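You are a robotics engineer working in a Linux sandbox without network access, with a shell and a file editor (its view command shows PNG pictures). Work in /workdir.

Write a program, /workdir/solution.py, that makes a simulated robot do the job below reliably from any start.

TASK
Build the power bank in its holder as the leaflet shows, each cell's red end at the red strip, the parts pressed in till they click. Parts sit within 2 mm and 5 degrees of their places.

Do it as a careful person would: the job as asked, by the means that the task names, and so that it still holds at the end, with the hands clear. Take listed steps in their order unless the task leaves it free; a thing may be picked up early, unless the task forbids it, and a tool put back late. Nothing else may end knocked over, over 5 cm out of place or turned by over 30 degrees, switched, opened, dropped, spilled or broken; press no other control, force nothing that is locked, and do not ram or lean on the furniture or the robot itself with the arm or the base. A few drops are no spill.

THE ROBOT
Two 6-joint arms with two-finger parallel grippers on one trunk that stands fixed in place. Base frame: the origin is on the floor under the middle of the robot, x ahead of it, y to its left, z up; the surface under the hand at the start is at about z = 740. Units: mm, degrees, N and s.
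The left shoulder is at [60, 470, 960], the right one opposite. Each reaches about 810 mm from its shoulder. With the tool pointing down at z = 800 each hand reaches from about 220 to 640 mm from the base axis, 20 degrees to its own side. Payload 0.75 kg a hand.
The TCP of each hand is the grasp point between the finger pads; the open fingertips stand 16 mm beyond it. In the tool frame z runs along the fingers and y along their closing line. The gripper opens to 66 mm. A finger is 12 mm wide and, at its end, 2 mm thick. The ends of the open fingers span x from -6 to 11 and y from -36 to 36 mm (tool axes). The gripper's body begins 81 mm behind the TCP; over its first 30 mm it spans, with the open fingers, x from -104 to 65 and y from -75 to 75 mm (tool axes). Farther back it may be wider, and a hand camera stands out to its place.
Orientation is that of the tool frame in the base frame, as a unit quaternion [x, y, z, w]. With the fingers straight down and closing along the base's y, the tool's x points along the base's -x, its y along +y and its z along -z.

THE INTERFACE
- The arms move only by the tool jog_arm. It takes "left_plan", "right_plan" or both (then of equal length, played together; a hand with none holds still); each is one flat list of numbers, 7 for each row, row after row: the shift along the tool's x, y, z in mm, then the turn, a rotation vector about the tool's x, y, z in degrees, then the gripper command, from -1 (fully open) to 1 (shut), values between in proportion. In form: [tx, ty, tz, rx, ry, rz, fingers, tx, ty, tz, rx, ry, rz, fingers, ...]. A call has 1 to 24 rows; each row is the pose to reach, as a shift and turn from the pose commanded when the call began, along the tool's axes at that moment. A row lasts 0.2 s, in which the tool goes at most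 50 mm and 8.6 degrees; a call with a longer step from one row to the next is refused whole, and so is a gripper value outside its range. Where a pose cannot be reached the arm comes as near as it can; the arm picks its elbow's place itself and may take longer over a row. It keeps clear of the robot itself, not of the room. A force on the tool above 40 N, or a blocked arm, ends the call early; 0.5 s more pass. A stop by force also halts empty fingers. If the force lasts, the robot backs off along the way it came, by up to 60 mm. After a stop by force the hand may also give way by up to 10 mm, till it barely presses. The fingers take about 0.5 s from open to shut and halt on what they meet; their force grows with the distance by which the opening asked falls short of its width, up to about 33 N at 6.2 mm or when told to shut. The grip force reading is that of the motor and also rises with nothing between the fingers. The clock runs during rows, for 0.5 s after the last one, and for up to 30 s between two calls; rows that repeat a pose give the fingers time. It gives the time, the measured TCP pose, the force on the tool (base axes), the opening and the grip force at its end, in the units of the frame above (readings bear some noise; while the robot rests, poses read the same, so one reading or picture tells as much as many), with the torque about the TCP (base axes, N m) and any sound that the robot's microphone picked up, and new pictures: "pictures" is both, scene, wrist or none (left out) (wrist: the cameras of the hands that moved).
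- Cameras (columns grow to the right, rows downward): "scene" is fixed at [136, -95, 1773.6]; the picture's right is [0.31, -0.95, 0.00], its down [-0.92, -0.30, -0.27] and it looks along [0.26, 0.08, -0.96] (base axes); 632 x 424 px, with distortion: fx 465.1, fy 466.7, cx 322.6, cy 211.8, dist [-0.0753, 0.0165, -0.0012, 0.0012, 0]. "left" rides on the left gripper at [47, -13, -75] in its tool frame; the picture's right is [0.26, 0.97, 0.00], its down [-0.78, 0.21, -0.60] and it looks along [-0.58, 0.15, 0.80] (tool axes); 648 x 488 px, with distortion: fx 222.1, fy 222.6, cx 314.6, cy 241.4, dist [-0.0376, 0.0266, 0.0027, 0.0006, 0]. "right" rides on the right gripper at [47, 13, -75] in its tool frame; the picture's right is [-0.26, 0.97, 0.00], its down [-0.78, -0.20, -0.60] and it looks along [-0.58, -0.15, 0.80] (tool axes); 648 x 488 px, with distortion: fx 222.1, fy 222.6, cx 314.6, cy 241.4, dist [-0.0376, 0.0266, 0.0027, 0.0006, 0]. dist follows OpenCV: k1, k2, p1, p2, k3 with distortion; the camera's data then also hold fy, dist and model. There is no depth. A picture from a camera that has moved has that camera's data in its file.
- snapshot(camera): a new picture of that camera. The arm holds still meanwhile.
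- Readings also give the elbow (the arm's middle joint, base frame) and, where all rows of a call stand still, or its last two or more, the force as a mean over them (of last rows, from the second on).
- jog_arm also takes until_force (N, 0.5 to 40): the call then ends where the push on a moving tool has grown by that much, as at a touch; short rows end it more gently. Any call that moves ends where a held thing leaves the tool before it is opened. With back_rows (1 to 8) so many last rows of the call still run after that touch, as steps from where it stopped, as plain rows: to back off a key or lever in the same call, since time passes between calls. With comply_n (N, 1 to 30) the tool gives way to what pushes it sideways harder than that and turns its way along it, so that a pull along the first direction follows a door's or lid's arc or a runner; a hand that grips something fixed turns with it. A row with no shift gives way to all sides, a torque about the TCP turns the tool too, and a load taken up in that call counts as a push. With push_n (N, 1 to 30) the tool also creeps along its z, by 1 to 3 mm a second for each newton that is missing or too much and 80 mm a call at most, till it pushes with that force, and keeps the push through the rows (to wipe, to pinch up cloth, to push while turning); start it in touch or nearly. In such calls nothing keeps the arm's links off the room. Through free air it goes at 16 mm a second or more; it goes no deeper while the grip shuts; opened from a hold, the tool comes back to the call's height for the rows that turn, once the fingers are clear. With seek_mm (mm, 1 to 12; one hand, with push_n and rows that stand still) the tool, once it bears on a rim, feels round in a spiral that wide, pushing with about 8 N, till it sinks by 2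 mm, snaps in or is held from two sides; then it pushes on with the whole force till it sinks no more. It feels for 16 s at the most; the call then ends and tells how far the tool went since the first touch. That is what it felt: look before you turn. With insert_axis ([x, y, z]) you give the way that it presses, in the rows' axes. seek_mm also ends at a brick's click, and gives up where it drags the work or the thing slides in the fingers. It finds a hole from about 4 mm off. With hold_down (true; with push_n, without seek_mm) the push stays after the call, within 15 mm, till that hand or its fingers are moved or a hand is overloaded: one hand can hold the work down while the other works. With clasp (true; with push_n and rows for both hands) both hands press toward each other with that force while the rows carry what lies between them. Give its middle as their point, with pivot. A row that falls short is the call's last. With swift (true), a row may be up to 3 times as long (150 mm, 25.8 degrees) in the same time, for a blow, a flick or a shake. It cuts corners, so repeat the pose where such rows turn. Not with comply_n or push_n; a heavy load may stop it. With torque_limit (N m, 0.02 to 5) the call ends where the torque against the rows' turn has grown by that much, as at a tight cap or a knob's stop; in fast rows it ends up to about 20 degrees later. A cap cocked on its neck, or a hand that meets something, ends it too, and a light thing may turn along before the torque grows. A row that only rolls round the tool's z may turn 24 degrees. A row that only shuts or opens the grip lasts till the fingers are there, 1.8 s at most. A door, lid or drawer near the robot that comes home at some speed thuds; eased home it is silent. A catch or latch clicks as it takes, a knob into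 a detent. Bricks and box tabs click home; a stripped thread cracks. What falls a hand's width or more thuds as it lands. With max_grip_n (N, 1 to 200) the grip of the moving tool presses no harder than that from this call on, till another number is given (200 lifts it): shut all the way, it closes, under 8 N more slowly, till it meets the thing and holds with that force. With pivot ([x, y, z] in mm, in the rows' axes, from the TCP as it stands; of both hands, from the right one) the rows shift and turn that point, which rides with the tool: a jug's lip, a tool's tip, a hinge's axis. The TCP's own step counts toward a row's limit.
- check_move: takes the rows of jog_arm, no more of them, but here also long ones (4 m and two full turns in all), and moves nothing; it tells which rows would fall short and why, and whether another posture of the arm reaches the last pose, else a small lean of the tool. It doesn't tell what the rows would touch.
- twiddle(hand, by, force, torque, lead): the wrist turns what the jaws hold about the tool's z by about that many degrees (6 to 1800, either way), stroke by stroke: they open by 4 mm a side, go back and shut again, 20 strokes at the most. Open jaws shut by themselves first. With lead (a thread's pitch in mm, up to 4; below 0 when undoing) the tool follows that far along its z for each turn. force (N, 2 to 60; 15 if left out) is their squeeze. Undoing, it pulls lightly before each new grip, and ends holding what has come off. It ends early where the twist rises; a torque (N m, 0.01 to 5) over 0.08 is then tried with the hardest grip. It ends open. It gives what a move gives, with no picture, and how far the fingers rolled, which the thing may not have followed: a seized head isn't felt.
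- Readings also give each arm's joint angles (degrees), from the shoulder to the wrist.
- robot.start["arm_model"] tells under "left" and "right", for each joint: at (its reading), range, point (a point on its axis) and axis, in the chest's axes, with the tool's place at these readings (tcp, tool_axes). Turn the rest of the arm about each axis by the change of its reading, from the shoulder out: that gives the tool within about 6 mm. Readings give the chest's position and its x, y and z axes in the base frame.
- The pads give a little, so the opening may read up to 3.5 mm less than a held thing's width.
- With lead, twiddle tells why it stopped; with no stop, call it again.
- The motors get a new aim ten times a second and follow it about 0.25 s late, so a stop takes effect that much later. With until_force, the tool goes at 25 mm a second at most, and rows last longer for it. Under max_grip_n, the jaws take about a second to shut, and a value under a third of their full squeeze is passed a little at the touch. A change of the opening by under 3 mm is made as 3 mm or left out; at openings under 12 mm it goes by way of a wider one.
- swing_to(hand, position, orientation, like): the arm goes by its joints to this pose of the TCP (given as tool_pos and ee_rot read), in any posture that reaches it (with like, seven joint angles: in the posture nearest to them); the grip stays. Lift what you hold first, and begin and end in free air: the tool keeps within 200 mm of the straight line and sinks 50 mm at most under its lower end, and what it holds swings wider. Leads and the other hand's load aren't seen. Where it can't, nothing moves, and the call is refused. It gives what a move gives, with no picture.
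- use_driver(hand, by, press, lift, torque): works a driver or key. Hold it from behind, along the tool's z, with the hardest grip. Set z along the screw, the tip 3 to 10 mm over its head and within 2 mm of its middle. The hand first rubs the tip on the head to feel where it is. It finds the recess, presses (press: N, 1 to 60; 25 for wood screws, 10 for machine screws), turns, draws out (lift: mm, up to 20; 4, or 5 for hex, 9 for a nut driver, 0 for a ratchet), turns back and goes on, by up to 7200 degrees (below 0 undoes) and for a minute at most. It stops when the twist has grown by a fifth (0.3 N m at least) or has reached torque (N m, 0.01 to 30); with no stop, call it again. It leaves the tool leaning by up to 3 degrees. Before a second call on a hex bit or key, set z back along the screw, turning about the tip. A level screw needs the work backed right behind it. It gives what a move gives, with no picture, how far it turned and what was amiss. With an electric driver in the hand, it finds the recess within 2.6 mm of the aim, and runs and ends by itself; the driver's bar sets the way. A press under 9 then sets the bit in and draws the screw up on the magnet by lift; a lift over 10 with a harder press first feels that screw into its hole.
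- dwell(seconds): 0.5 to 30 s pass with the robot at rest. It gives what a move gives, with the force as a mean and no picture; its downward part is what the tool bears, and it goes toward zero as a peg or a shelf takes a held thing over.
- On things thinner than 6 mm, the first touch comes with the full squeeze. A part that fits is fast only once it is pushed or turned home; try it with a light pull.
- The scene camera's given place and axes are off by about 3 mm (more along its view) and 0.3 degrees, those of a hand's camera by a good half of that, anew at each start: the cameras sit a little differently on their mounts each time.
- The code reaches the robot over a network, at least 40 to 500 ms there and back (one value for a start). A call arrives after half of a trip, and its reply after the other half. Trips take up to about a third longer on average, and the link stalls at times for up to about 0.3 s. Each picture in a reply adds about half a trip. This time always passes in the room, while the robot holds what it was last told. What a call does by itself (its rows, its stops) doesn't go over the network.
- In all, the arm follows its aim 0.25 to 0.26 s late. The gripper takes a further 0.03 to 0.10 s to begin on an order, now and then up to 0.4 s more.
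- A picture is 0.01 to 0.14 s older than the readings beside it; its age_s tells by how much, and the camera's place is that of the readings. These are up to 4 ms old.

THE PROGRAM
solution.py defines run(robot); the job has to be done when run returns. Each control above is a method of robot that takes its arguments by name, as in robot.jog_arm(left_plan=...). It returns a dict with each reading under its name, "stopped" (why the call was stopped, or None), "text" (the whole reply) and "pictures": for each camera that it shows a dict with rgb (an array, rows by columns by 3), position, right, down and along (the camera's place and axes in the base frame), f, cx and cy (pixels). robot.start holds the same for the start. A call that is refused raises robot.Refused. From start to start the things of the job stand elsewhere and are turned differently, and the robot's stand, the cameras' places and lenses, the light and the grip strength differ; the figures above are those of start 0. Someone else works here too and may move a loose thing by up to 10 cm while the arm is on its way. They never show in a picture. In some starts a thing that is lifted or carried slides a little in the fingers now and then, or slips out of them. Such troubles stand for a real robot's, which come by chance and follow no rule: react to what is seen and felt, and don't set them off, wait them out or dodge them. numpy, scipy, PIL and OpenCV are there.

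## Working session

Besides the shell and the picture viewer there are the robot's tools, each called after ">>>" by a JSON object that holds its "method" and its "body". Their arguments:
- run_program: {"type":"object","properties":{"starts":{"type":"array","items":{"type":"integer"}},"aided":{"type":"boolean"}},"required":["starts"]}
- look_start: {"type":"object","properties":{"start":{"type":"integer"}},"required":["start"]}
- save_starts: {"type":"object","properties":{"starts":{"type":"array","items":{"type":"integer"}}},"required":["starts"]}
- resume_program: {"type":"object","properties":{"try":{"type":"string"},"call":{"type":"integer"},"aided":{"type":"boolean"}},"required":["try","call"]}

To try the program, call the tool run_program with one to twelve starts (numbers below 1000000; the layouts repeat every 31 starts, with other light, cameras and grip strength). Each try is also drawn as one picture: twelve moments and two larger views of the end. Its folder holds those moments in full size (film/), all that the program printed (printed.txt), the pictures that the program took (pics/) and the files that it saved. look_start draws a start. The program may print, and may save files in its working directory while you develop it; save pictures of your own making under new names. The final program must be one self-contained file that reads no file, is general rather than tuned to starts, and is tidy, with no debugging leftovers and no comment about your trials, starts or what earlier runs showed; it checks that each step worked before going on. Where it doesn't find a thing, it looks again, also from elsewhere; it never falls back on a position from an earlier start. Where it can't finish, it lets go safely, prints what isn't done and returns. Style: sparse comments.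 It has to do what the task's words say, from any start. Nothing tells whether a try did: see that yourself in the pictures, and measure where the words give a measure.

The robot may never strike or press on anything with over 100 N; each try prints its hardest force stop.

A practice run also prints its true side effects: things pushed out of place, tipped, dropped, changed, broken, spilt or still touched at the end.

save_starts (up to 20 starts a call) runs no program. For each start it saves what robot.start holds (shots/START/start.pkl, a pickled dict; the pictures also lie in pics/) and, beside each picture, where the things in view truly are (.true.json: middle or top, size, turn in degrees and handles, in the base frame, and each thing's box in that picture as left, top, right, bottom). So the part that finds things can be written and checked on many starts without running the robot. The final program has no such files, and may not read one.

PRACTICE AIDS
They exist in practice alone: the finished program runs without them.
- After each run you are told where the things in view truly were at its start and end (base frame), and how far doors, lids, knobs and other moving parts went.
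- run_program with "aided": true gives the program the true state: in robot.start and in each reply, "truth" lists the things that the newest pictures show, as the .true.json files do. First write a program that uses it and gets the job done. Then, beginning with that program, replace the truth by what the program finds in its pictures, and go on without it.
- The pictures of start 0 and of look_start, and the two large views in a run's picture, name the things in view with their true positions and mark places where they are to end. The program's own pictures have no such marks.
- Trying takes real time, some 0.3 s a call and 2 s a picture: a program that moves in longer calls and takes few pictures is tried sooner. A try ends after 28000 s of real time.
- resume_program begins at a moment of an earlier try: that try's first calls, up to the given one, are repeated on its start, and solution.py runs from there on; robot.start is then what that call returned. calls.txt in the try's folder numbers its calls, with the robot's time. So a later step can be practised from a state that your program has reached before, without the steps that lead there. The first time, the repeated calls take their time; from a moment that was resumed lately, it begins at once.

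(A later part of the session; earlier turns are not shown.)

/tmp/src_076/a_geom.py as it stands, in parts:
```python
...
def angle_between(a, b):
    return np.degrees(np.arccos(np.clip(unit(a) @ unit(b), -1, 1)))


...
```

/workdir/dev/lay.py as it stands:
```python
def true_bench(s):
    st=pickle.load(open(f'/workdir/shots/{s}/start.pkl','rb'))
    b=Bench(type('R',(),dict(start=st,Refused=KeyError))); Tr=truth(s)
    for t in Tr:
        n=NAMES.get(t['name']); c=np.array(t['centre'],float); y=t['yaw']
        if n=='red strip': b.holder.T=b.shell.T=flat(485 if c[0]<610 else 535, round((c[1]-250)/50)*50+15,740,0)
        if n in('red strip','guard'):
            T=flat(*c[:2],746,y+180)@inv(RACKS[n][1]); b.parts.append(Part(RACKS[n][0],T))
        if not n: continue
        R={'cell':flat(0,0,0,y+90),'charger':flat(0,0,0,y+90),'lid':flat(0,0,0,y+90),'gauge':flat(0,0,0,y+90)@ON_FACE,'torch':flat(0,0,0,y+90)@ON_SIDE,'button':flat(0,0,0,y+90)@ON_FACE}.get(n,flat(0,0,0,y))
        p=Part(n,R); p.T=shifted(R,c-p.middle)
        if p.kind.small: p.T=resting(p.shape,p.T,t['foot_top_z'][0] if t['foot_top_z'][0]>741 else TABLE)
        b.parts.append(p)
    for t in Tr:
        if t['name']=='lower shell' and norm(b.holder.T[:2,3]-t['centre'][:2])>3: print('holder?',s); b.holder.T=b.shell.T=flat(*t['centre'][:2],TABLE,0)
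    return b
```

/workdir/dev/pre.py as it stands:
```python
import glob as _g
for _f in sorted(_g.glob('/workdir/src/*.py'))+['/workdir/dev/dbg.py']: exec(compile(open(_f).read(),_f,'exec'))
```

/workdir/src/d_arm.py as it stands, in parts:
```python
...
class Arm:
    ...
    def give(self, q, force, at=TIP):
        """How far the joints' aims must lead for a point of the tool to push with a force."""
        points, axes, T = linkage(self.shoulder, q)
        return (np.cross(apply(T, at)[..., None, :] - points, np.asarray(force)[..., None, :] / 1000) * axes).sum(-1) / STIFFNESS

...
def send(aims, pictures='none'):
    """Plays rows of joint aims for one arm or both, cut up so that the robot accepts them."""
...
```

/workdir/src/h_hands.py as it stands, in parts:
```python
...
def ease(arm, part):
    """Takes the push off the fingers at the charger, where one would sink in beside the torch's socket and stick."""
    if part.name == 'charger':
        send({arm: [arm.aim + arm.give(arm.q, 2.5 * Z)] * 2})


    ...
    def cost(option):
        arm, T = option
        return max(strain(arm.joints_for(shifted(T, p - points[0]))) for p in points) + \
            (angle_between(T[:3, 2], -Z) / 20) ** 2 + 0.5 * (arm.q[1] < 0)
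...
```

```bash
cd /workdir && cat src/j_job.py src/g_plan.py
```

```text
# ---------------------------------------------------------------- the job

def prepare(bench):
    for arm in bench.arms:
        arm.steady()
        bench.park(arm)
        bench.find_mount(arm)
    bench.find_holder()
    for arm in bench.arms:
        bench.tour(arm)
    views = bench.survey()
    bench.sight_afar(views)
    bench.take_stock(views)


def locate(bench, name):
    """The next loose part of a kind, made sure of by a close look."""
    for slant in ((0, 0), (0.6, 0), (0, 0.6), (0, -0.6), None):
        for _ in range(4):
            loose = [p for p in bench.parts if p.name == name and not p.seated]
            if not loose:
                break
            part = min(loose, key=lambda p: norm(p.middle - bench.holder.middle) + 500 * p.failures)
            if bench.examine(part):
                return part
            bench.parts.remove(part)
            bench.look_round(part.middle)
        if slant:
            bench.take_stock(bench.survey(slant))
    raise GiveUp(f'no {name} was found')


def recover(bench):
    """Gets both hands into free air after a setback, and gives the parts that they have lost."""
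    lost = []
    for arm in bench.arms:
        arm.push = np.zeros(3)
        if arm.held and (not gripped(arm) or arm.stops > 1 or arm.held is bench.other(arm).held and gripped(bench.other(arm))):
            part = arm.held
            let_go(arm, 14)
            lost += [part] * (part is not bench.other(arm).held)
    for arm in sorted(bench.arms, key=lambda arm: arm.held is not None):
        if arm.tip[2] < TABLE + 70:
            rise(arm, 40)
        arm.steady()
        if not arm.held:
            bench.park(arm)
    return lost


def missing_clicks(bench):
    return sum(p.seated and not p.kind.thin for p in bench.parts) - bench.link.clicks


def lies_in(part, place):
    off = overhang(part, part.kind.likes(place, part.T))
    return norm(off[:, :2]).max() < 6 and off[:, 2].max() < 15


def put_in(bench, name, place):
    """Takes a part to its place step by step, planning anew after each, till it is seated."""
    part, amiss, stuck, bench.tried = None, False, 0, []
    for _ in range(40):
        try:
            if amiss:
                part, amiss = None, False
                for lost in recover(bench):
                    bench.parts.remove(lost)
                    bench.look_round(lost.middle * (1, 1, 0) + Z * TABLE)
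            if not bench.named('lid'):
                locate(bench, 'lid')
            bearer = next((arm for arm in bench.arms if arm.held), None)
            part = bearer.held if bearer else part or locate(bench, name)
            if name == 'lid':
                return close(bench, part, place)
            goal = bench.shell.T @ place
            if not bearer and lies_in(part, goal) and (missing_clicks(bench) < 0 or name == 'cell' and press_home(bench, part, goal)):
                part.T, part.seated = goal, True
                return
            steps = Planner(bench, part, goal).plan()
            if bearer and (steps is None or part.failures > 1):
                set_down(bench, bearer)
                part.failures, part = 0, None
            elif steps is None:
                part.failures += 1
                if part.failures > 1:
                    stuck += not (part.kind.small and fetch(bench, part) or not part.kind.thin and shove(bench, part))
                    part.failures = 1
                if stuck > 2:
                    raise GiveUp(f'there is no way to take the {name} to its place')
                part = None
            else:
                step = steps[0]
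                bench.tried += [(s.arm, leaned(s.T @ s.grip, s.lean)) for s in (step, step.taker) if s]
                bench.park(bench.other(step.arm))
                {'pick': pick, 'rest': rest, 'pass': hand_over, 'seat': seat}[step.what](bench, part, step)
                if part.seated:
                    return
        except Setback:
            amiss = True
        if any(arm.stops > 4 for arm in bench.arms):
            raise GiveUp('a hand is caught')
    raise GiveUp(f'the {name} would not go in')


def look_over(bench):
    """After a pop: presses home again what still lies in its place, and takes the others for lost."""
    seated = sorted((p for p in bench.parts if p.seated and not p.kind.thin), key=lambda p: (p.name == 'charger', -p.middle[1]))
    for part in seated:
        with contextlib.suppress(Setback):
            if missing_clicks(bench) > 0:
                recover(bench)
                if not in_place(bench, part):
                    bench.parts.remove(part)
                    bench.look_round(part.middle)
                elif part.name != 'charger' or all(p.name != 'gauge' for p in seated):
                    press_home(bench, part, part.T, tries=1)


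def undone(bench):
    """The steps whose parts are not in their places."""
    return [(name, place) for name, place in STEPS if not any(
        p.seated and p.name == name and norm(p.middle - apply(bench.shell.T @ place, p.shape.middle)) < 10 for p in bench.parts)]


def build(bench):
    prepare(bench)
    for _ in range(2 * len(STEPS)):
        put_in(bench, *undone(bench)[0])
        if not undone(bench):
            return
        look_over(bench)


def withdraw(bench):
    """Leaves the hands empty and clear of the work."""
    for _ in range(3):
        try:
            recover(bench)
            for arm in bench.arms:
                if arm.held:
                    set_down(bench, arm)
                    bench.park(arm)
            return
        except Setback:
            continue


def run(robot):
    bench = Bench(robot)
    try:
        build(bench)
    except (GiveUp, Setback) as trouble:
        print(f'Stopped, since {trouble}.')
    withdraw(bench)
    if undone(bench):
        print(f'Not put in: {", ".join(name for name, _ in undone(bench))}.')
    else:
        print('The power bank is built' + (', but a part in it has come loose.' if missing_clicks(bench) > 0 else '.'))


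# ---------------------------------------------------------------- planning how a part gets to its place

LEG = 6.0
LEANS = np.array([0, -5, 5, -10, 10, -16, 16])


class Step:
    """One arm with one grip, and the pose of the part at which it is taken or left."""

    def __init__(self, what, arm, grip, width, T, lean=0, taker=None):
        self.what, self.arm, self.grip, self.width, self.T, self.lean, self.taker = what, arm, grip, width, T, lean, taker


def nosed(T, angle):
    """A pose with its far end tipped down."""
    return turned(T, Y * angle, T[:3, 3])


def leaned(tools, angle):
    """Tool poses tipped sideways about their tips."""
    tips = apply(tools, TIP)
    R = Rotation.from_rotvec(unit(np.cross(Z, tools[..., :3, 1])).reshape(-1, 3) * angle, degrees=True).as_matrix()
    R = R.reshape(tools.shape[:-2] + (3, 3)) @ tools[..., :3, :3]
    return pose(tips - R @ TIP, R)


class Planner:
    """Finds the cheapest chain of grips, with rests on the lid and handovers in the air, from a part to its place."""

    def __init__(self, bench, part, seat):
        self.bench, self.part, kind = bench, part, part.kind
        self.grips, self.widths, own = kind.grips, kind.widths, kind.costs
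        self.bearer = next((arm for arm in bench.arms if arm.held is part), None)
        if self.bearer:
            self.grips, self.widths, own = np.r_[self.grips, [inv(self.bearer.hold)]], np.r_[self.widths, self.bearer.width], np.r_[own, -3]
        lid = bench.named('lid')
        yaws = range(0, 360, 20)
        rests = [resting(part.shape, lid.T @ flat(0, y, 0, yaw) @ rest, lid.T[2, 3] + 13) for y in (-30, 15, 55) for rest in kind.rests
                 for yaw in (yaws[:1] if part.name == 'button' and abs(rest[2, 2]) > 0.5 else yaws)
                 if part.name != 'cell' or abs(np.sin(np.radians(yaw))) < 0.7]
        self.poses = np.array([part.T, nosed(seat, kind.nose / 2)] + rests)[:, None] @ part.symmetries
        floors = np.array([part.foot, TABLE] + [lid.T[2, 3] + 13] * len(rests))
        self.cost = np.stack([self.effort(arm, self.poses[:, :, None] @ self.grips, floors[:, None, None]) for arm in bench.arms], 2)
        firsts = np.array([np.stack([self.effort(arm, leaned(self.poses[0, :, None] @ self.grips, lean), part.foot) for arm in bench.arms], 1) +
                           abs(lean) / 2.5 + 20 * (kind.thin and abs(lean) > 12) for lean in LEANS])
        self.cost[0], self.leans = firsts.min(0), LEANS[firsts.argmin(0)]
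        self.cost[1] = 2 * self.cost[1] + np.abs(apply(self.grips, TIP)[:, 0]) / 8 + 12 * (np.abs(apply(self.grips, TIP)[:, 0]) > 18) * (part.name == 'cell')
        self.cost += own
        self.checked, self.hop = set(), np.full((2, len(own), len(own)), np.inf)
        if kind.shape.radius > 30:
            rolls = (-45, 0, 45) if kind.thin else (0,)
            self.airs = np.array([flat(x, y, 850, yaw) @ pose(rotation=turn(X * roll))
                                  for x in (370, 430) for y in (-70, 0, 70) for yaw in range(0, 360, 30) for roll in rolls])
            self.air = np.array([self.effort(arm, self.airs[:, None] @ self.grips, TABLE) for arm in bench.arms])
            normals = np.array([turn(Y * a) @ X for a in range(-40, 41, 8)] + [unit(X + t * (Y - Z)) for t in np.arange(-2, 2.1, 0.25)])
            spans = np.array([np.vstack([apply(b.T, b.shape.points) for b in hand(g, max(w + 9, 20))]) for g, w in zip(self.grips, self.widths)]) @ normals.T
            apart = (spans.min(1)[:, None] - spans.max(1)).max(2)
            hop = functools.reduce(np.minimum, (left[:, None] + right for left, right in zip(*self.air)))
            hop += np.where(np.maximum(apart, apart.T) > 10, LEG, np.inf)
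            self.hop = np.array([hop, hop.T])

    def effort(self, arm, tools, floor):
        """The cost of each pose of the tool, as far as that can be told without looking at the things around it."""
        up = tools[..., 2, :]
        tips = np.min([up[..., :3] @ (x, 0, 16) for x in (-2.2, 7.7)], 0) + up[..., 3] - np.abs(up[..., 1]) * (self.widths / 2 + 6)
        palm = (up[..., :3] @ PALM.points.T).min(-1) + up[..., 3]
        ok = (tips > floor + 0.7) & (palm > TABLE + 16) & (up[..., 2] < -0.5)
        T, cost = tools[ok], np.full(ok.shape, np.inf)
        tilt = np.degrees(np.arccos(-T[:, 2, 2].clip(-1, 1)))
        slant = np.degrees(np.arccos(T[:, 2, :3] @ unit(arm.mount[:3, 3] - TIP)))
        cost[ok] = self.bench.strain(arm, T) + (tilt / 36) ** 2 + (slant / 55) ** 2 + \
            (T[:, 2, 1] / 0.25) ** 2 + np.maximum(TABLE + 30 - palm[ok], 0) / 8
        return cost

    def fits(self, k, s, a, g):
        """Checks a grip against the things around a pose and adds the cost of a tight fit; false if that is news."""
        if (k, s, a, g) in self.checked:
            return True
        T, around = leaned(self.poses[k, s] @ self.grips[g], self.leans[s, a, g] * (k == 0)), self.bench.obstacles(self.part)
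        if k == 1:
            drop = drop_for(self.bench, self.part, T, self.widths[g], 3 * (g == len(self.part.kind.grips)))
            extra = np.inf if drop is None else drop / (4 if self.part.name == 'cell' else 1)
            extra += (3 - clearance(hand(T, self.widths[g] + 5)[:2], around, 3)) ** 2 / 2 * self.part.kind.small
        else:
            bodies = [hand(shifted(T, Z * up), self.widths[g] + self.part.kind.room) for up in (0, 12)]
            room = min(min(clearance(b[:2], around), clearance(b[2:], around, 10) - 4) for b in bodies)
            extra = np.inf if room < 0.5 else (6 - room) ** 2 / 6
        self.checked.add((k, s, a, g))
        self.cost[k, s, a, g] += extra
        return extra < 0.3

    def plan(self):
        """The steps to the part's place, or None."""
        while True:
            cost = self.cost.min(1)
            holding = [cost[1]]
            for _ in range(3):
                lying = (cost[2:] + holding[-1]).min((1, 2), initial=np.inf)
                rested = (cost[2:] + lying[:, None, None] + LEG).min(0, initial=np.inf)
                holding.append(np.minimum.reduce([cost[1], rested, (self.hop + holding[-1][::-1, None]).min(2)]))
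            steps, uses = [], []

            def use(what, k, a, g):
                s = self.cost[k, :, a, g].argmin()
                uses.append((k, s, a, g))
                steps.append(Step(what, self.bench.arms[a], self.grips[g], self.widths[g], self.poses[k, s], self.leans[s, a, g] * (k == 0)))

            def take(k, then):
                a, g = np.unravel_index((cost[k] + then).argmin(), then.shape)
                use('pick', k, a, g)
                return a, g
            a, g = (self.bench.arms.index(self.bearer), len(self.grips) - 1) if self.bearer else take(0, holding[-1])
            if not np.isfinite(holding[-1][a, g] + (0 if self.bearer else cost[0, a, g])):
                return None
            for then in holding[-2::-1]:
                rested = cost[2:, a, g] + (cost[2:] + then).min((1, 2), initial=np.inf) + LEG
                passed = self.hop[a, g] + then[1 - a]
                if cost[1, a, g] <= min(rested.min(initial=np.inf), passed.min()):
                    break
                if rested.min(initial=np.inf) < passed.min():
                    use('rest', rested.argmin() + 2, a, g)
                    a, g = take(rested.argmin() + 2, then)
                else:
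                    h = passed.argmin()
                    T = self.airs[(self.air[a, :, g] + self.air[1 - a, :, h]).argmin()]
                    taker = Step('take', self.bench.arms[1 - a], self.grips[h], self.widths[h], T)
                    steps.append(Step('pass', self.bench.arms[a], self.grips[g], self.widths[g], T, taker=taker))
                    a, g = 1 - a, h
            use('seat', 1, a, g)
            if all([self.fits(*u) for u in uses]):
                return steps


def drop_for(bench, part, T, width, more=0):
    """How far above its place a part has to be let go for the fingers to have room."""
    around = bench.obstacles(part)
    for drop in np.arange(0, part.kind.drop + more + 0.1, 1.0):
        bodies = hand(shifted(T, Z * drop), width + 2)
        if clearance(bodies[:2], around, 2) > 0.3 and clearance(bodies[2:], around) > 4:
            return drop
    return None
```

```bash
cd /workdir && cat src/d_arm.py; cat mk; cat dev/build.py
```

```text
# ---------------------------------------------------------------- the arms

SHOULDER = np.array([60, 470, 960.0])
UPPER, KINK, FORE, HAND = 305.85, 11.227, 300.0, 199.8
MOUNTS = {'left': pose((47.08, -12.48, -75.46), turn((-31.173, -23.963, 72.406))),
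          'right': pose((46.97, 12.46, -76.13), turn((-25.712, -33.354, 100.766)))}
LOWEST, HIGHEST = np.array([-120, -60, 28, -110, 10, -168]), np.array([120, 69.3, 160, 110, 118, 168])
STIFFNESS = np.array([0.75, 4.6, 3.96, 1.36, 0.65, 0.18])  # N m for each degree
PLAY = np.array([0.28, 0.78, 0.5, 0.18, 0.22, 0.35])  # degrees by which friction holds each joint back
ERROR_SIZES = np.r_[1, 1.5, 1.5, 3, 3, 3, 1e-3, 0.15, 0.3, 0.5, 0.7, 1e-3, 1, 1, 1.5, 0.3, 0.3, 0.3]
TIP = np.array([2.75, 0, 16])
OPEN = 66.0


class Setback(Exception):
    """A step did not work and has to be tried anew."""


class GiveUp(Exception):
    """The job cannot go on."""


class Link:
    """The robot's controls, with an ear for parts that click home or pop out again."""

    def __init__(self, robot):
        self.robot, self.start, self.clicks, self.clicked = robot, robot.start, 0, False

    def call(self, control, **arguments):
        try:
            reply = getattr(self.robot, control)(**arguments)
        except self.robot.Refused as refusal:
            raise Setback(refusal) from None
        heard = str(reply.get('heard'))
        clicks = heard.count('snap') + heard.count('click')
        self.clicks, self.clicked = self.clicks + clicks - heard.count('pop'), self.clicked or clicks > 0
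        return reply

    def listen(self):
        self.clicked = False


def spin(axis, degrees):
    c, s = np.cos(np.radians(degrees)), np.sin(np.radians(degrees))
    i, j = (axis + 1) % 3, (axis + 2) % 3
    R = np.zeros(np.shape(degrees) + (3, 3))
    R[..., axis, axis], R[..., i, i], R[..., j, j], R[..., j, i], R[..., i, j] = 1, c, c, s, -s
    return R


def linkage(shoulder, q):
    """A point on each joint's axis, the axes and the tool's pose, for one or many rows of joint angles."""
    q = np.moveaxis(np.asarray(q, float), -1, 0)
    waist = spin(2, q[0])
    elbow = shoulder + UPPER * (waist @ spin(1, q[1] + KINK))[..., 2]
    fore = waist @ spin(1, q[1] + q[2]) @ spin(2, q[3])
    wrist = elbow + FORE * fore[..., 2]
    T = np.zeros(q.shape[1:] + (4, 4))
    T[..., :3, :3] = fore @ spin(1, q[4]) @ spin(2, q[5])
    T[..., :3, 3], T[..., 3, 3] = wrist + HAND * T[..., :3, 2], 1
    points = np.stack(np.broadcast_arrays(shoulder, shoulder, elbow, wrist, wrist, wrist), -2)
    axes = np.stack([waist[..., 2], waist[..., 1], waist[..., 1], fore[..., 2], fore[..., 1], T[..., :3, 2]], -2)
    return points, axes, T


def angles(shoulder, T):
    """The joint angles for one or many poses of the tool; beyond its reach the arm is straight."""
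    w = T[..., :3, 3] - HAND * T[..., :3, 2] - shoulder
    d = norm(w)
    waist, slope = np.degrees(np.arctan2(w[..., 1], w[..., 0])), np.degrees(np.arccos(w[..., 2] / d))
    upper = slope - np.degrees(np.arccos(np.clip((UPPER ** 2 + d * d - FORE ** 2) / (2 * UPPER * d), -1, 1)))
    fore = slope + np.degrees(np.arccos(np.clip((FORE ** 2 + d * d - UPPER ** 2) / (2 * FORE * d), -1, 1)))
    M = np.swapaxes(spin(2, waist) @ spin(1, fore), -1, -2) @ T[..., :3, :3]
    wrist = np.degrees([np.arctan2(M[..., 1, 2], M[..., 0, 2]), np.arccos(np.clip(M[..., 2, 2], -1, 1)),
                        np.arctan2(M[..., 2, 1], -M[..., 2, 0])])
    return np.stack([waist, upper - KINK, fore - upper + KINK, *wrist], -1)


def weight_torques(points, axes, T):
    elbow, wrist = points[..., 2, :], points[..., 3, :]
    masses = ((0.8, (points[..., 0, :] + elbow) / 2, 1), (0.75, (elbow + wrist) / 2, 2), (1.0, T[..., :3, :] @ (15, 0, -120, 1), 5))
    return sum((np.cross(at[..., None, :] - points, -0.0098 * kg * Z) * axes).sum(-1) * (np.arange(6) <= last)
               for kg, at, last in masses)


class Arm:
    """One arm: where it truly is, and how far its aim must lead for its soft, sticky joints to follow."""

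    def __init__(self, link, side):
        self.link, self.side = link, side
        self.sign = 1 if side == 'left' else -1
        self.shoulder = SHOULDER * (1, self.sign, 1)
        self.mount, self.error = MOUNTS[side], np.zeros(len(ERROR_SIZES))
        self.local = np.eye(4)  # what a close look adds to the calibration, good till the arm travels on
        self.play = np.c_[np.zeros(6), PLAY]
        self.play_doubt = np.tile(np.diag([0.3, 0.12]) ** 2, (6, 1, 1))
        self.ways, self.push, self.stops = np.zeros(6), np.zeros(3), 0
        self.read(link.start)
        self.aim, self.grip, self.gain = self.q - self.sag(self.q), OPEN, np.ones(3)
        self.held = self.hold = self.width = None

    def read(self, reply):
        self.reply, self.opening = reply, reply[self.side + '_opening']
        q = np.delete(np.array(reply[self.side + '_joint angles'], float), 2) * (-self.sign, 1, 1, -self.sign, 1, -self.sign)
        points, axes, T = linkage(self.shoulder, q)
        R = Rotation.from_quat(reply[self.side + '_ee_rot']).as_matrix()
        J = np.r_[np.radians(np.cross(axes, T[:3, 3] - points).T), 1.5 * axes.T, 1.5 * np.eye(6)]
        miss = np.r_[reply[self.side + '_tool_pos'] - T[:3, 3], 1.5 * turn_of(R @ T[:3, :3].T), np.zeros(6)]
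        self.q = q + np.linalg.lstsq(J, miss, rcond=None)[0]

    def tool_at(self, q, error=None):
        e = self.error if error is None else error
        bent = q + e[:6] + e[6:12] * weight_torques(*linkage(self.shoulder, q))
        return self.local @ linkage(self.shoulder, bent)[2] @ pose(e[12:15])

    def camera_at(self, q, error=None):
        e = self.error if error is None else error
        return self.tool_at(q, e) @ turned(self.mount, e[15:], TIP)

    def joints_for(self, T):
        q = angles(self.shoulder, inv(self.local) @ T @ pose(-self.error[12:15])) - self.error[:6]
        return q - self.error[6:12] * weight_torques(*linkage(self.shoulder, q))

    @property
    def tool(self):
        return self.tool_at(self.q)

    @property
    def tip(self):
        return apply(self.tool, TIP)

    def sag(self, q):
        weight = (0, 0.145, 0, 0, 0.5, 0) * weight_torques(*linkage(self.shoulder, q))
        return self.play[:, 0] + (0, -0.05, 0.5, 0, 0.05, 0) + weight - self.give(q, self.push)

    def give(self, q, force, at=TIP):
        """How far the joints' aims must lead for a point of the tool to push with a force."""
        points, axes, T = linkage(self.shoulder, q)
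        return (np.cross(apply(T, at)[..., None, :] - points, np.asarray(force)[..., None, :] / 1000) * axes).sum(-1) / STIFFNESS

    def leads(self, path):
        """The aims that take the joints along a path, and the way each joint goes last."""
        path = np.vstack([self.q, path])
        ways = np.clip(np.diff(path, axis=0) / 0.02, -1, 1)
        ways = np.vstack([ways[0], ways])
        return path - self.sag(path) + ways * self.play[:, 1], ways[-1]

    def learn(self, before):
        """Takes in how far each joint fell short of its aim in a free move."""
        travel, ways = np.abs(self.q - before), self.ways
        drift = 0.03 + 0.008 * min(travel[:5].sum(), 25)
        miss = self.q - self.aim - self.sag(self.q) + ways * self.play[:, 1]
        noise = 0.09 + np.array([0, 0.03, 0.07, 0, 0.04, 0]) / np.tan(np.radians(np.clip(self.q[2] - KINK, 10, 90))) ** 2
        for j in range(6):
            P = self.play_doubt[j] = self.play_doubt[j] + np.diag([drift, drift / 10]) ** 2
            h = np.array([1, -ways[j]])
            if abs(ways[j]) == 1 and travel[j] > 0.1:
                gain = P @ h / (h @ P @ h + noise[j] ** 2)
                self.play[j] += gain * np.clip(miss[j], -1, 1)
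                self.play_doubt[j] = P - np.outer(gain, h @ P)
        self.play[:, 1] = np.clip(self.play[:, 1], 0.03, 1.3)

    def line(self, T, step=10, start=None):
        """Joint angles along the straight way of the tool to a pose, slower toward the end."""
        start = self.tool if start is None else start
        far, angle = gap(start, T)
        u = np.linspace(0, 1, int(max(far / step, angle / 5)) + 3)[1:]
        return self.joints_for(np.array([blend(start, T, v) for v in 1 - (1 - u) ** 1.5]))

    def steady(self):
        """Sets the aim outright to where the arm stands, since a stop may have changed it unnoticed."""
        aim = self.q - self.sag(self.q)
        T = linkage(self.shoulder, aim)[2]
        like = np.insert(aim * (-self.sign, 1, 1, -self.sign, 1, -self.sign), 2, 0)
        with contextlib.suppress(Setback):
            self.read(self.link.call('swing_to', hand=self.side, position=T[:3, 3].tolist(), like=like.tolist(),
                                     orientation=Rotation.from_matrix(T[:3, :3]).as_quat().tolist()))
            self.aim = self.q if self.reply['stopped'] else aim


def hand(T, opening, fitted=False):
    """The two fingers and the gripper's body."""
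    return [Body(shape, T @ pose(Y * side * np.clip(opening, 0, OPEN) / 2), fitted) for shape, side in zip(FINGERS, SIDES)] + \
           [Body(PALM, T, False)]


def send(aims, pictures='none'):
    """Plays rows of joint aims for one arm or both, cut up so that the robot accepts them."""
    arms = list(aims)
    rows = np.stack([np.vstack([arm.aim, aims[arm]]) for arm in arms], 1)
    if np.abs(np.diff(rows, axis=0)).max() > 180:
        raise Setback('a joint would pass its end')
    rows[1:] += np.maximum(KINK + 15.5 - rows[1:, :, 2:3], 0) * (0, -0.5, 1, 0, -0.5, 0)  # a straighter elbow is refused
    poses = [linkage(arm.shoulder, rows[:, k])[2] for k, arm in enumerate(arms)]
    steps = np.max([[max(np.divide(gap(A, B), (44, 7.8))) for A, B in zip(P, P[1:])] for P in poses], 0)
    steps = np.maximum(steps, np.abs(np.diff(rows, axis=0)).max((1, 2)) / 12)
    rows = np.vstack([np.linspace(a, b, int(n) + 2)[1:] for a, b, n in zip(rows, rows[1:], steps)])
    for start in range(0, len(rows), 24):
        now, plans = rows[start:start + 24], {}
        for k, arm in enumerate(arms):
            relative = inv(linkage(arm.shoulder, arm.aim)[2]) @ linkage(arm.shoulder, now[:, k])[2]
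            fingers = np.full(len(now), 1 - 2 * np.clip(arm.grip / OPEN, 0, 1))
            plans[arm.side + '_plan'] = np.c_[relative[:, :3, 3], turn_of(relative), fingers].ravel().tolist()
        reply = arms[0].link.call('jog_arm', **plans, pictures=pictures if start + 24 >= len(rows) else 'none')
        cut = reply['stopped'] or next((key for key in reply if 'out of reach' in key), None)
        for k, arm in enumerate(arms):
            arm.read(reply)
            arm.aim, arm.stops = (arm.q, arm.stops + 1) if cut else (now[-1, k], 0)
        if cut:
            raise Setback(cut)
    return reply


def move(paths, pictures='none', free=True, wait=1):
    """Takes arms along their joint paths."""
    before, aims = {arm: arm.q for arm in paths}, {}
    rows = max(len(np.reshape(path, (-1, 6))) for path in paths.values()) + 1 + wait
    for arm, path in paths.items():
        lead, arm.ways = arm.leads(np.reshape(path, (-1, 6)))
        aims[arm] = np.vstack([lead] + [lead[-1]] * (rows - len(lead)))
    reply = send(aims, pictures)
    for arm in paths if free else []:
        if gap(arm.tool, arm.tool_at(np.reshape(paths[arm], (-1, 6))[-1]))[0] > 35:
            arm.steady()
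            raise Setback('an arm is off its way')
        arm.learn(before[arm])
    return reply
#!/bin/bash
# mk runner "cfg dict"
cd /workdir; echo "CFG=dict($2)" > /tmp/cfg.py; python dev/build.py dev/rec.py dev/trace.py /tmp/cfg.py dev/$1.py; python -c "import solution"
"""python dev/build.py [extra dev files...]: concatenates src/ and the extras into solution.py"""
import glob,sys
open('/workdir/solution.py','w').write(''.join(open(f).read() for f in sorted(glob.glob('/workdir/src/*.py'))+sys.argv[1:]))
```

```bash
cd /workdir && ./e <<'EOF'
sub(H,'''def ease(arm, part):
    """Takes the push off the fingers at the charger, where one would sink in beside the torch's socket and stick."""
    if part.name == 'charger':
        send({arm: [arm.aim + arm.give(arm.q, 2.5 * Z)] * 2})''','''def ease(arm, part, force):
    """Takes the push off the fingers at the charger, where one would sink in beside the torch's socket and stick."""
    if part.name == 'charger':
        send({arm: [arm.aim + arm.give(arm.q, force * Z)] * 2})''')
sub(H,"    ease(arm, part)\n    arm.held,","    ease(arm, part, 1.1)\n    arm.held,")
sub(H,"    ease(arm, part)\n    let_go","    ease(arm, part, 2.5)\n    let_go")
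EOF
grep -n "ease(" src/*.py; cut -c1-170 runs/079_start128/trace.txt | grep -v "STOCK\|look\|picked\|bearing" | sed -n 1,90p
```

```text
src/h_hands.py:51:def ease(arm, part, force):
src/h_hands.py:171:    ease(arm, part, 1.1)
src/h_hands.py:394:    ease(arm, part, 2.5)
36 EXAMINE charger True [ 496.1 -215.6  758.8] z[-0. -0.  1.] h-1 true [ 493 -219  759] t0 y-91 755-763
36 PLAN charger pick:r/24@11 seat:r/24@11
39  refit [ 1.1 -0.3  0.5] [ 2. -1. -0.] sc 0.75 sh 0.70 [ 497.2 -216.   759.3] z[-0.01 -0.03  1.  ] h-1 true [ 493 -219  759] t0 y-91 755-763
40  refit [-0.6 -0.3 -0.5] [0. 0. 0.] sc 0.80 sh 0.75 [ 496.7 -216.3  758.8] z[-0.01 -0.04  1.  ] h-1 true [ 493 -219  759] t0 y-91 755-763
46  hold d [-1.6 -0.1  0.5] [ 0.6 -0.5 -0.4] sh 0.77 op 11.8 true [ 493 -219  795] t0 y-90 792-799
46 PLAN charger seat:r/24@11
47  hold d [-0.1  0.   0.1] [ 0.2  0.7 -0. ] sh 0.72 op 11.8 true [483  -4 787] t2 y-90 782-792
55  load False 1 [-0.4  0.4 -0.9] [-3.4, -3.2, 5.4] 
56  touch [-0.1  0.5  0.5] ends [-0.1  0.6  0.6] [-0.1  0.3  0.5] true [485  -6 764] t1 y-90 759-768
70  load True 3 [ 0.4 -0.1 -1.3] [3.3, 1.6, 22.4] 
80  load True 2 [-0.2 -0.3 -1.1] [1.0, 0.6, 19.4] 
82  pressed home charger True
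82 DONE charger
85 EXAMINE torch True [ 372.1 -162.1  751. ] z[ 0.51 -0.86 -0.  ] h-160 true [ 370 -163  751] t90 y30 746-756
85 PLAN torch pick:r/48@-1 seat:r/42@-1
88  refit [-0.   1.6 -0.6] [ 0. -0.  1.] sc 1.22 sh 0.85 [ 372.1 -160.5  750.4] z[ 0.53 -0.85 -0.  ] h143 true [ 370 -163  751] t90 y30 746-756
89  refit [-0.   0.1 -0. ] [ 0.  0. -0.] sc 1.31 sh 0.90 [ 372.1 -160.3  750.4] z[ 0.52 -0.85 -0.  ] h129 true [ 370 -163  751] t90 y30 746-756
96  hold d [-0.6 -0.2 -0.3] [-0.  0.  0.] sh 0.78 op 10.9 true [ 372 -162  786] t90 y31 781-791
96 PLAN torch seat:r/42@0
97  hold d [-0. -0. -0.] [ 0. -0.  0.] sh 0.91 op 10.9 true [509 -11 792] t1 y90 785-800
105  load False 1 [ 0.1  0.1 -0.2] [-2.9, -2.8, 6.7] 
106  touch [0.3 0.4 0. ] ends [ 0.3  0.4 -0. ] [0.3 0.4 0. ] true [512 -10 768] t0 y90 761-775
108  load True 1 [-0.2 -0.5 -1.2] [1.2, 1.4, 11.7] 
112 DONE torch
118 EXAMINE gauge True [391.9  99.7 745.4] z[-1.   -0.08  0.  ] h-85 true [390  98 745] t90 y4 740-751
118 PLAN gauge pick:l/12@0 rest:l/12@0 pick:l/48@0 seat:l/42@0
120  refit [ 0.3  0.3 -0.5] [ 0. -0.  0.] sc 1.20 sh 0.79 [392.1  99.9 744.9] z[-1.   -0.08 -0.  ] h-85 true [390  98 745] t90 y4 740-751
121  refit [ 0.1 -0.  -0.5] [ 0. -0. -0.] sc 1.20 sh 0.78 [392.3  99.9 744.4] z[-1.   -0.08 -0.  ] h-86 true [390  98 745] t90 y4 740-751
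126  hold d [-0.1  0.1 -0. ] [ 0. -0. -0.] sh 0.92 op 24.9 true [390  98 780] t90 y-50 774-785
126 PLAN gauge rest:l/12@-0 pick:l/48@0 seat:l/42@0
132 PLAN gauge pick:l/47@0 seat:l/42@0
134  refit [ 0.  -0.6  1.1] [-0.  1. -1.] sc 1.24 sh 0.92 [322.2  71.  778.9] z[ 0.99  0.15 -0.  ] h98 true [322  69 779] t90 y-57 773-784
135  refit [0.6 0.7 0.8] [-0. -0. -0.] sc 1.15 sh 0.91 [322.8  71.6 779.7] z[ 0.99  0.15 -0.  ] h98 true [322  69 779] t90 y-57 773-784
144  hold d [-0.4  0.  -0.2] [-0. -0. -0.] sh 0.78 op 24.9 true [321  68 813] t90 y113 807-818
144 PLAN gauge seat:l/42@0
146  hold d [0.4 0.1 0.2] [ 0.  0. -0.] sh 0.78 op 24.9 true [487   0 792] t1 y90 783-800
154  load False 1 [-0.5  0.4 -2. ] [0.0, -0.2, 8.3] 
155  touch [-0.2 -0.5  0. ] ends [-0.2 -0.5  0.1] [-0.2 -0.5 -0.1] true [484   1 769] t1 y90 761-778
159  load True 3 [ 0.3  0.4 -1.1] [6.2, -4.2, 23.0] 
163 DONE gauge
165 EXAMINE button True [585.7 -77.3 744.5] z[0.55 0.83 0.  ] h146 true [583 -81 744] t90 y-124 740-749
165 PLAN button pick:r/36@0 seat:r/54@0
168  refit [ 0.3  0.8 -4.2] [-0. -0. -1.] sc 1.23 sh 0.82 [586.  -76.5 740.3] z[0.56 0.83 0.  ] h146 true [583 -81 744] t90 y-124 740-749
169  refit [ 0.2 -0.5 -0.1] [-0. -0.  0.] sc 1.32 sh 0.89 [586.1 -77.  740.2] z[ 0.56  0.83 -0.  ] h146 true [583 -81 744] t90 y-124 740-749
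174  hold d [-0.2 -0.3 -0.1] [ 0.  0. -0.] sh 0.72 op 7.6 true [581 -81 775] t89 y-7 770-779
174 PLAN button seat:r/54@-0
176  hold d [-0.3 -0.1 -0.1] [ 0. -0. -0.] sh 0.90 op 7.6 true [459   0 794] t0 y-91 786-803
187  load False 1 [ 0.8  0.8 -0.3] [-3.7, -2.9, 9.3] 
188  touch [0.6 2.7 0.2] ends [0.6 2.7 0.2] [0.6 2.7 0.2] true [461   1 769] t1 y-92 761-778
196  load False 1 [0.4 0.5 0. ] [2.1, -0.5, 9.3] 
197  touch [1.3 0.7 1.9] ends [1.3 0.8 1.9] [1.3 0.7 1.9] true [461  -1 771] t0 y-92 763-780
202  load False 4 [-0.7  2.  -3.1] [-4.2, -4.2, 34.3] stopped in row 3 (right hand): the force on the tool passed its limit at 44 N (the readings are from after the stop)
213  load False 1 [-0.   0.4 -0.2] [-8.7, -6.8, 11.1] 
214  touch [1.5 1.8 2. ] ends [1.5 1.8 2. ] [1.5 1.8 2. ] true [462   1 771] t14 y-84 762-780
224  load False 1 [ 0.3  0.6 -0.2] [-9.1, -8.4, 11.6] 
225  touch [0.2 1.1 1.5] ends [0.2 1.1 1.5] [0.2 1.1 1.5] true [460   0 770] t14 y-83 761-780
229  load False 3 [-0.1  0.2  0.1] [-1.8, -6.3, 32.4] stopped in row 3 (right hand): the force on the tool passed its limit at 46 N (the readings are from after the stop)
238  load False 1 [ 0.1  0.3 -0.1] [-6.5, -6.7, 12.2] 
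239  touch [0.3 1.9 1.3] ends [0.3 1.9 1.3] [0.3 1.9 1.3] true [460   1 770] t15 y-83 761-780
243  load False 3 [-0.2  0.1 -0.1] [-9.2, -12.2, 33.8] stopped in row 3 (right hand): the force on the tool passed its limit at 48 N (the readings are from after the stop
244 SETBACK in seat the button does not go in
247 PLAN button rest:r/37@-0 pick:l/48@0 seat:l/42@0
253 PLAN button pick:l/48@0 seat:l/42@0
256  refit [-3.3 -1.4 -0.6] [-0.  0.  2.] sc 1.16 sh 0.83 [308.3  78.1 776.3] z[-0.02  1.    0.  ] h1 true [305  77 778] t90 y-180 771-784
257  refit [-0.5  0.5  0.5] [-0.  0.  0.] sc 1.13 sh 0.77 [307.8  78.5 776.8] z[-0.02  1.   -0.  ] h1 true [305  77 778] t90 y-180 771-784
262  hold d [-0.1 -0.  -0.1] [-0. -0. -0.] sh 0.40 op 7.7 true [305  78 812] t90 y-179 806-818
262 PLAN button seat:l/42@0
264  hold d [ 0.1 -0.1  0. ] [-0. -0.  0.] sh 0.84 op 7.7 true [461   3 797] t179 y138 789-806
272  load False 1 [-1.2  0.9 -2.5] [0.1, -0.5, 7.9] 
273  touch [-0.3  0.2  0. ] ends [-0.3  0.2 -0. ] [-0.3  0.2  0. ] true [460   1 768] t179 y138 760-777
279  load False 5 [-0.3  0.6 -0.5] [3.3, -5.4, 35.0] 
289  load False 1 [ 0.1 -0.6 -0. ] [2.1, -6.6, 5.9] 
290  touch [-0.2 -0.1  0. ] ends [-0.2 -0.1 -0. ] [-0.2 -0.1  0. ] true [459   1 768] t180 y138 760-777
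295  load False 4 [ 1.2 -0.6 -0. ] [2.7, -6.0, 32.2] stopped in row 3 (left hand): the force on the tool passed its limit at 42 N (the readings are from after the stop); 
306  load False 1 [-1.1  1.4 -6.6] [0.6, -1.7, 3.3] 
307  touch [ 2.2 -4.2  6.7] ends [ 2.2 -4.2  6.6] [ 2.2 -4.2  6.7] true [462  -4 775] t179 y138 767-784
318  load False 1 [-0.1  1.2 -2.9] [-2.7, 4.8, 5.8] 
319  touch [-0.  -0.2  0. ] ends [-0.  -0.2 -0. ] [-0.  -0.2  0. ] true [460   0 768] t179 y138 760-777
325  load False 5 [ 0.3 -0.1 -0.1] [3.9, -10.5, 37.5] 
326 SETBACK in seat the button does not go in
329 PLAN button rest:l/48@0 pick:l/54@0 seat:l/36@0
335 PLAN button pick:l/54@0 seat:l/36@0
338  refit [ 0.7 -0.2  0.6] [-0.  0. -2.] sc 1.15 sh 0.87 [317.8 122.  777.5] z[ 0.39  0.92 -0.  ] h157 true [316 122 778] t90 y-22 772-784
339  refit [-0.2  0.6  0.4] [0. 0. 0.] sc 1.14 sh 0.81 [317.6 122.6 777.9] z[ 0.38  0.92 -0.  ] h158 true [316 122 778] t90 y-22 772-784
347  hold d [-1.7 -0.  -0.8] [-0. -0. -0.] sh 0.58 op 7.6 true [319 120 816] t89 y-23 809-822
347 PLAN button seat:l/36@-0
349  hold d [ 0.4 -0.1  0.2] [ 0. -0. -0.] sh 0.91 op 7.7 true [460   2 793] t1 y166 785-802
360  load False 1 [ 0.2 -0.3 -0. ] [-1.3, 1.0, 8.5] 
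361  touch [ 0.2 -0.1  0. ] ends [ 0.2 -0.1 -0. ] [ 0.2 -0.1  0. ] true [460   1 770] t1 y166 761-778
363  load True 1 [ 0.2  0.3 -1.3] [4.6, -4.4, 10.4] 
```

```bash
cd /workdir && awk '$1>=366 && $1<=460' runs/079_start128/trace.txt | cut -c1-170 | grep -v "STOCK\|look\|picked\|bearing"; echo; awk '$1>=320 && $1<=365' runs/079_start127/trace.txt | cut -c1-170 | grep -v "STOCK\|look\|picked\|bearing"
```

```text
367 DONE button
370 EXAMINE guard True [ 519.5 -130.9  754.4] z[ 0. -0.  1.] h93 true [ 516 -134  754] t0 y-88 746-763
370 PLAN guard pick:r/32@0 seat:r/32@0
371  refit [ 0.5 -0.7 -0.3] [-0. -0. -0.] sc 0.59 sh 0.63 [ 519.9 -131.6  754.1] z[-0.  0.  1.] h93 true [ 516 -134  754] t0 y-88 746-763
372  refit [-0.4 -0.2 -0.1] [-0. -0.  0.] sc 0.62 sh 0.63 [ 519.6 -131.9  754. ] z[-0.  0.  1.] h93 true [ 516 -134  754] t0 y-88 746-763
381  hold d [-0.  -0.1 -0. ] [ 0.2 -0.   0. ] sh 0.68 op 1.3 true [ 517 -134  792] t1 y-87 784-801
381 PLAN guard seat:r/32@0
384  hold d [-0.  0.  0.] [ 0.5 -0.   0.3] sh 0.66 op 1.3 true [485  17 801] t0 y180 792-809
387  hold d [-0.3  0.  -0.4] [-0.1  0.9  0.1] sh 0.69 op 1.3 true [485  18 800] t0 y180 792-809
400  load False 1 [-0.6  0.2 -1.1] [-6.9, -10.7, 8.2] 
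402  touch [1.9 0.8 6.9] ends [2.  0.7 5.9] [1.9 0.8 7.9] true [487  17 774] t3 y180 764-784
404  hold d [-0.1 -0.   0.1] [-0.   1.6  0.3] sh 0.71 op 1.5 true [486  16 789] t3 y180 779-799
417  load False 1 [ 0.8  0.7 -0.4] [-5.2, -9.1, 6.6] 
419  touch [3.8 0.8 7.9] ends [3.9 0.8 6.7] [3.8 0.8 9.1] true [489  16 774] t2 y180 765-784
421  hold d [1.4 0.  0.7] [-0.1  0.6  0.2] sh 0.67 op 1.5 true [489  17 791] t2 y180 781-800
430  load False 1 [ 0.8  0.  -0.3] [-3.7, -4.7, 10.5] 
432  touch [4.1 1.1 8.5] ends [4.1 1.1 7.9] [4.1 1.1 9.2] true [489  17 775] t2 y-180 766-784
434  hold d [1.4 0.1 0.8] [-0.3  0.5  0.2] sh 0.66 op 1.5 true [490  16 789] t2 y180 780-798
446  load False 1 [ 0.7  0.5 -0. ] [6.4, 12.2, 7.4] 
448  touch [0.4 0.8 0.7] ends [0.4 0.8 0.5] [0.4 0.7 0.8] true [486  16 767] t1 y180 758-775
450  load False 1 [ 0.1 -0.  -0.1] [7.7, 11.2, 12.6] 
456  in place guard True 0.78 true [486  16 767] t0 y180 758-775
456 DONE guard
457 EXAMINE red strip True [578.1 303.6 754.9] z[ 0. -0.  1.] h90 true [578 300 754] t0 y-90 746-763
457 PLAN red strip pick:l/16@0 seat:l/16@0
459  refit [0.7 0.3 0.3] [0. 0. 0.] sc 0.87 sh 0.77 [578.8 303.8 755.2] z[ 0. -0.  1.] h-90 true [578 300 754] t0 y-90 746-763
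460  refit [-0.2  0.1 -0. ] [ 0.  0. -0.] sc 0.83 sh 0.67 [578.6 304.  755.2] z[ 0. -0.  1.] h-90 true [578 300 754] t0 y-90 746-763

322 EXAMINE white strip False [588.7 191.8 754.5] z[0. 0. 1.] h89 true [584 199 754] t0 y-90 746-763
336 EXAMINE white strip True [584.4 188.7 757.7] z[0. 0. 1.] h89 true [584 199 754] t0 y-90 746-763
336 PLAN white strip pick:l/40@0 seat:l/40@0
338  refit [ 5.7 -0.  -0. ] [ 0. -0.  1.] sc 0.39 sh 0.44 [590.1 188.7 757.7] z[0. 0. 1.] h-90 true [584 199 754] t0 y-90 746-763
339  refit [-0.8  0.   0.1] [-0.  0. -0.] sc 0.51 sh 0.48 [589.4 188.7 757.8] z[0. 0. 1.] h-90 true [584 199 754] t0 y-90 746-763
344 SETBACK in find_hold the white strip is not seen in the fingers
347 PLAN white strip seat:l/40@1
348  hold d [-0.  -0.3  0. ] [-2.  -0.  -1.5] sh 0.47 op 0.7 true [499 -11 794] t1 y-90 785-802
351  hold d [-5.   0.3  0.4] [-0.3 -0.4  0. ] sh 0.88 op 0.7 true [500 -12 793] t0 y-90 785-802
365  load False 1 [ 0.3  0.2 -1. ] [3.4, -1.7, 7.2] 
```

```bash
cd /workdir && cat /tmp/l.py | head -30; python /tmp/l.py 079_start128 right 402-449; awk '$1>=402 && $1<=449' runs/079_start128/trace.txt | cut -c1-170 | grep "bearing"
```

```text
exec(open('/workdir/dev/pre.py').read())
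# l.py run side a-b ...
D=load(sys.argv[1]); s=sys.argv[2]
for rng in sys.argv[3:]:
    a,b=map(int,rng.split('-'))
    for c in range(a,b+1):
        n,k,r=D['log'][c-D['base']]
        if s+'_tool_pos' not in r: continue
        A=bench_at(D,c).arms[s=='right']
        print(c,n[:4],len(k.get(s+'_plan',[]))//7,A.tip.round(1),turn_of(A.tool@inv(pose(rotation=DOWN))).round(1),'F',r[s+'_wrist_force'],'op',r[s+'_opening'],r[s+'_grip_force'],r.get('heard') or '',(r['stopped'] or '')[:40])
    print()
403 jog_ 9 [489.   19.2 792.2] [  49.5   -2.3 -172.2] F [-1.6, 0.7, -5.7] op 1.5 29.7  
405 jog_ 4 [488.2  18.  788.7] [  44.8   -2.  -173.6] F [-10.9, -16.1, 3.3] op 1.5 30.1  
407 jog_ 6 [489.1  20.1 785.8] [  45.3   -0.8 -173.7] F [4.6, 5.1, 0.5] op 1.5 30.0  
408 jog_ 3 [489.7  17.9 782.7] [  45.8   -1.5 -173.6] F [1.9, 4.2, 2.9] op 1.5 30.0  
409 jog_ 3 [488.8  19.3 781.3] [  45.    -1.4 -173.6] F [2.5, 4.7, 1.3] op 1.5 30.4  
412 jog_ 4 [488.8  17.6 780.9] [  45.8   -1.7 -173.8] F [14.6, 20.0, -5.8] op 1.5 30.3  
413 jog_ 3 [489.2  17.1 781.6] [  46.    -1.8 -173.8] F [3.2, 6.7, -5.1] op 1.5 29.8  
414 jog_ 3 [489.   17.3 782. ] [  46.1   -1.7 -173.8] F [1.3, 0.4, -3.6] op 1.5 30.1  
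415 jog_ 10 [490.8  19.9 778.1] [  47.    -0.9 -173.4] F [-6.6, -9.5, 5.9] op 1.5 30.1  
416 jog_ 3 [491.6  20.3 777.9] [  47.7   -0.9 -173.2] F [-5.2, -9.1, 6.6] op 1.5 30.0  
417 jog_ 2 [491.6  20.7 777.8] [  47.6   -0.8 -173.3] F [-2.4, -2.5, 4.3] op 1.5 30.5  
420 jog_ 9 [490.8  20.4 794. ] [  47.6   -0.9 -173.4] F [2.3, 5.4, -5.5] op 1.5 29.9  
422 jog_ 5 [486.   19.1 788. ] [  43.5   -1.6 -173.9] F [-12.3, -16.6, 3.0] op 1.5 29.9  
424 jog_ 6 [487.9  18.9 782.1] [  43.7   -2.2 -173.6] F [-13.8, -18.9, 1.4] op 1.5 29.9  
425 jog_ 3 [487.9  18.9 781.6] [  43.7   -2.3 -173.6] F [-9.3, -15.3, 2.7] op 1.5 30.0  
428 jog_ 10 [491.   19.7 778.2] [  45.    -2.1 -173.4] F [-11.7, -17.4, 8.0] op 1.5 30.2  
429 jog_ 3 [491.7  19.6 778. ] [  45.5   -2.  -173.5] F [-3.7, -4.7, 10.5] op 1.5 29.9  
430 jog_ 2 [491.7  19.7 777.9] [  45.5   -2.  -173.5] F [-3.9, -4.5, 4.8] op 1.5 29.7  
433 jog_ 9 [492.4  19.6 792.5] [  45.5   -2.4 -173.7] F [5.0, 6.8, -4.9] op 1.5 30.4  
435 jog_ 5 [486.4  18.4 785.7] [  43.    -2.3 -173.8] F [13.0, 21.8, -5.2] op 1.5 30.2  
437 jog_ 5 [487.   20.5 781.7] [  42.9   -1.4 -173.7] F [-0.4, -0.5, 1.3] op 1.5 29.8  
438 jog_ 3 [487.5  19.4 781.3] [  42.9   -1.7 -173.8] F [12.0, 19.6, -4.8] op 1.5 30.0  
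441 jog_ 4 [488.1  18.4 784. ] [  43.5   -2.4 -173.8] F [0.5, -0.2, -2.6] op 1.5 30.6  
442 jog_ 3 [488.3  19.5 785.2] [  44.2   -2.1 -174. ] F [6.0, 8.4, -1.8] op 1.5 29.9  
443 jog_ 3 [488.2  20.8 785.2] [  44.1   -1.6 -174.1] F [4.1, 9.2, -2.9] op 1.5 30.2  
444 jog_ 12 [487.6  19.3 771.1] [  43.8   -2.2 -174.1] F [-12.0, -18.2, 3.7] op 1.5 29.7  
445 jog_ 3 [488.3  19.7 771. ] [  44.2   -1.9 -173.9] F [6.4, 12.2, 7.4] op 1.5 29.9  
446 jog_ 2 [488.3  19.8 771. ] [  44.2   -1.9 -173.9] F [3.9, 7.1, 3.1] op 1.5 29.9  
449 jog_ 3 [488.5  19.4 770.7] [  44.4   -2.  -174. ] F [7.7, 11.2, 12.6] op 1.5 30.0  

402  bearing True [ 0.3 -0.6  0.1] sh 0.81 rel [1.9 0.8 6.9] [ 0.1 -1.9  0.1] sh 0.66 true [487  17 774] t3 y180 764-784
406  bearing True [-0.5  0.3 -0.2] sh 0.79 rel [-0.5 -0.7 17.8] [-0.4  0.6 -0.3] sh 0.70 true [485  14 785] t2 y180 776-794
411  bearing True [ 0.   0.3 -0.1] sh 0.81 rel [ 0.6  0.6 10.9] [-0.2  0.7  0.3] sh 0.69 true [486  16 778] t1 y-180 769-786
419  bearing True [-0.6 -1.   0.2] sh 0.73 rel [3.8 0.8 7.9] [ 0.6 -2.3 -0. ] sh 0.61 true [489  16 774] t2 y180 765-784
423  bearing True [ 0.  -0.1 -0. ] sh 0.72 rel [-1.5  0.1 18.1] [ 0.5 -0.   0.1] sh 0.66 true [483  16 784] t1 y-180 775-793
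427  bearing True [ 0.3 -0.1 -0.3] sh 0.80 rel [ 0.2 -0.2 11.3] [-0.   0.5  0.2] sh 0.69 true [486  16 778] t2 y-180 769-787
432  bearing True [-0.3  0.3  0.6] sh 0.72 rel [4.1 1.1 8.5] [ 0.1 -1.2 -0. ] sh 0.61 true [489  17 775] t2 y-180 766-784
436  bearing True [-0.  -0.1 -0.5] sh 0.80 rel [-1.7 -0.8 15. ] [-0.3 -0.2 -0.1] sh 0.64 true [484  15 782] t2 y-180 773-791
440  bearing True [0.2 0.1 0.8] sh 0.73 rel [ 0.1  0.5 12.6] [0.2 0.6 0.2] sh 0.66 true [485  16 778] t2 y-180 769-787
448  bearing True [ 0.1 -0.1 -0.4] sh 0.73 rel [0.4 0.8 0.7] [ 0.3 -0.3 -0.1] sh 0.64 true [486  16 767] t1 y180 758-775
```

```bash
cd /workdir && ./e <<'EOF'
sub(G,'''        self.cost += own
''','''        self.cost[1] += (np.maximum(angle_between((self.poses[1, :, None] @ self.grips)[..., :3, 2], -Z) - 45, 0)[:, None] / 3) ** 2 * kind.small
        self.cost += own
''')
EOF
grep -n "def angle_between" -A4 src/a_geom.py; cat /tmp/lay1.py | head -40
```

```text
79:def angle_between(a, b):
80-    return np.degrees(np.arccos(np.clip(unit(a) @ unit(b), -1, 1)))
81-
82-
83-def gap(A, B):
exec(open('/workdir/dev/pre.py').read()); exec(open('/workdir/dev/lay.py').read())
for s in map(int,sys.argv[1:]) if sys.argv[1:] else range(31):
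    b=true_bench(s); out=[]
    for name,place in STEPS[:-1]:
        loose=sorted([p for p in b.parts if p.name==name and not p.seated],key=lambda p:norm(p.middle-b.holder.middle))
        if not loose: out.append('no '+name); continue
        for p in loose:
            P=Planner(b,p,b.shell.T@place); st=P.plan()
            if st: break
        if not st: out.append('NONE %s %s'%(name,p.middle.round().astype(int)))
        else:
            worst=max(strain(x.arm.joints_for(leaned(x.T@x.grip,x.lean))) for x in st)
            T=leaned(st[0].T@st[0].grip,st[0].lean); h=hand(T,st[0].width+p.kind.room); room=clearance(h[:2],b.obstacles(p))
            if worst>6 or room<1.5 or len(st)>4: out.append('%s(%d s%.0f r%.1f)'%(name,len(st),worst,room))
        p.T=b.shell.T@place; p.seated=True
    print(s,b.holder.T[:2,3],len(b.parts),'; '.join(out),flush=True)
```

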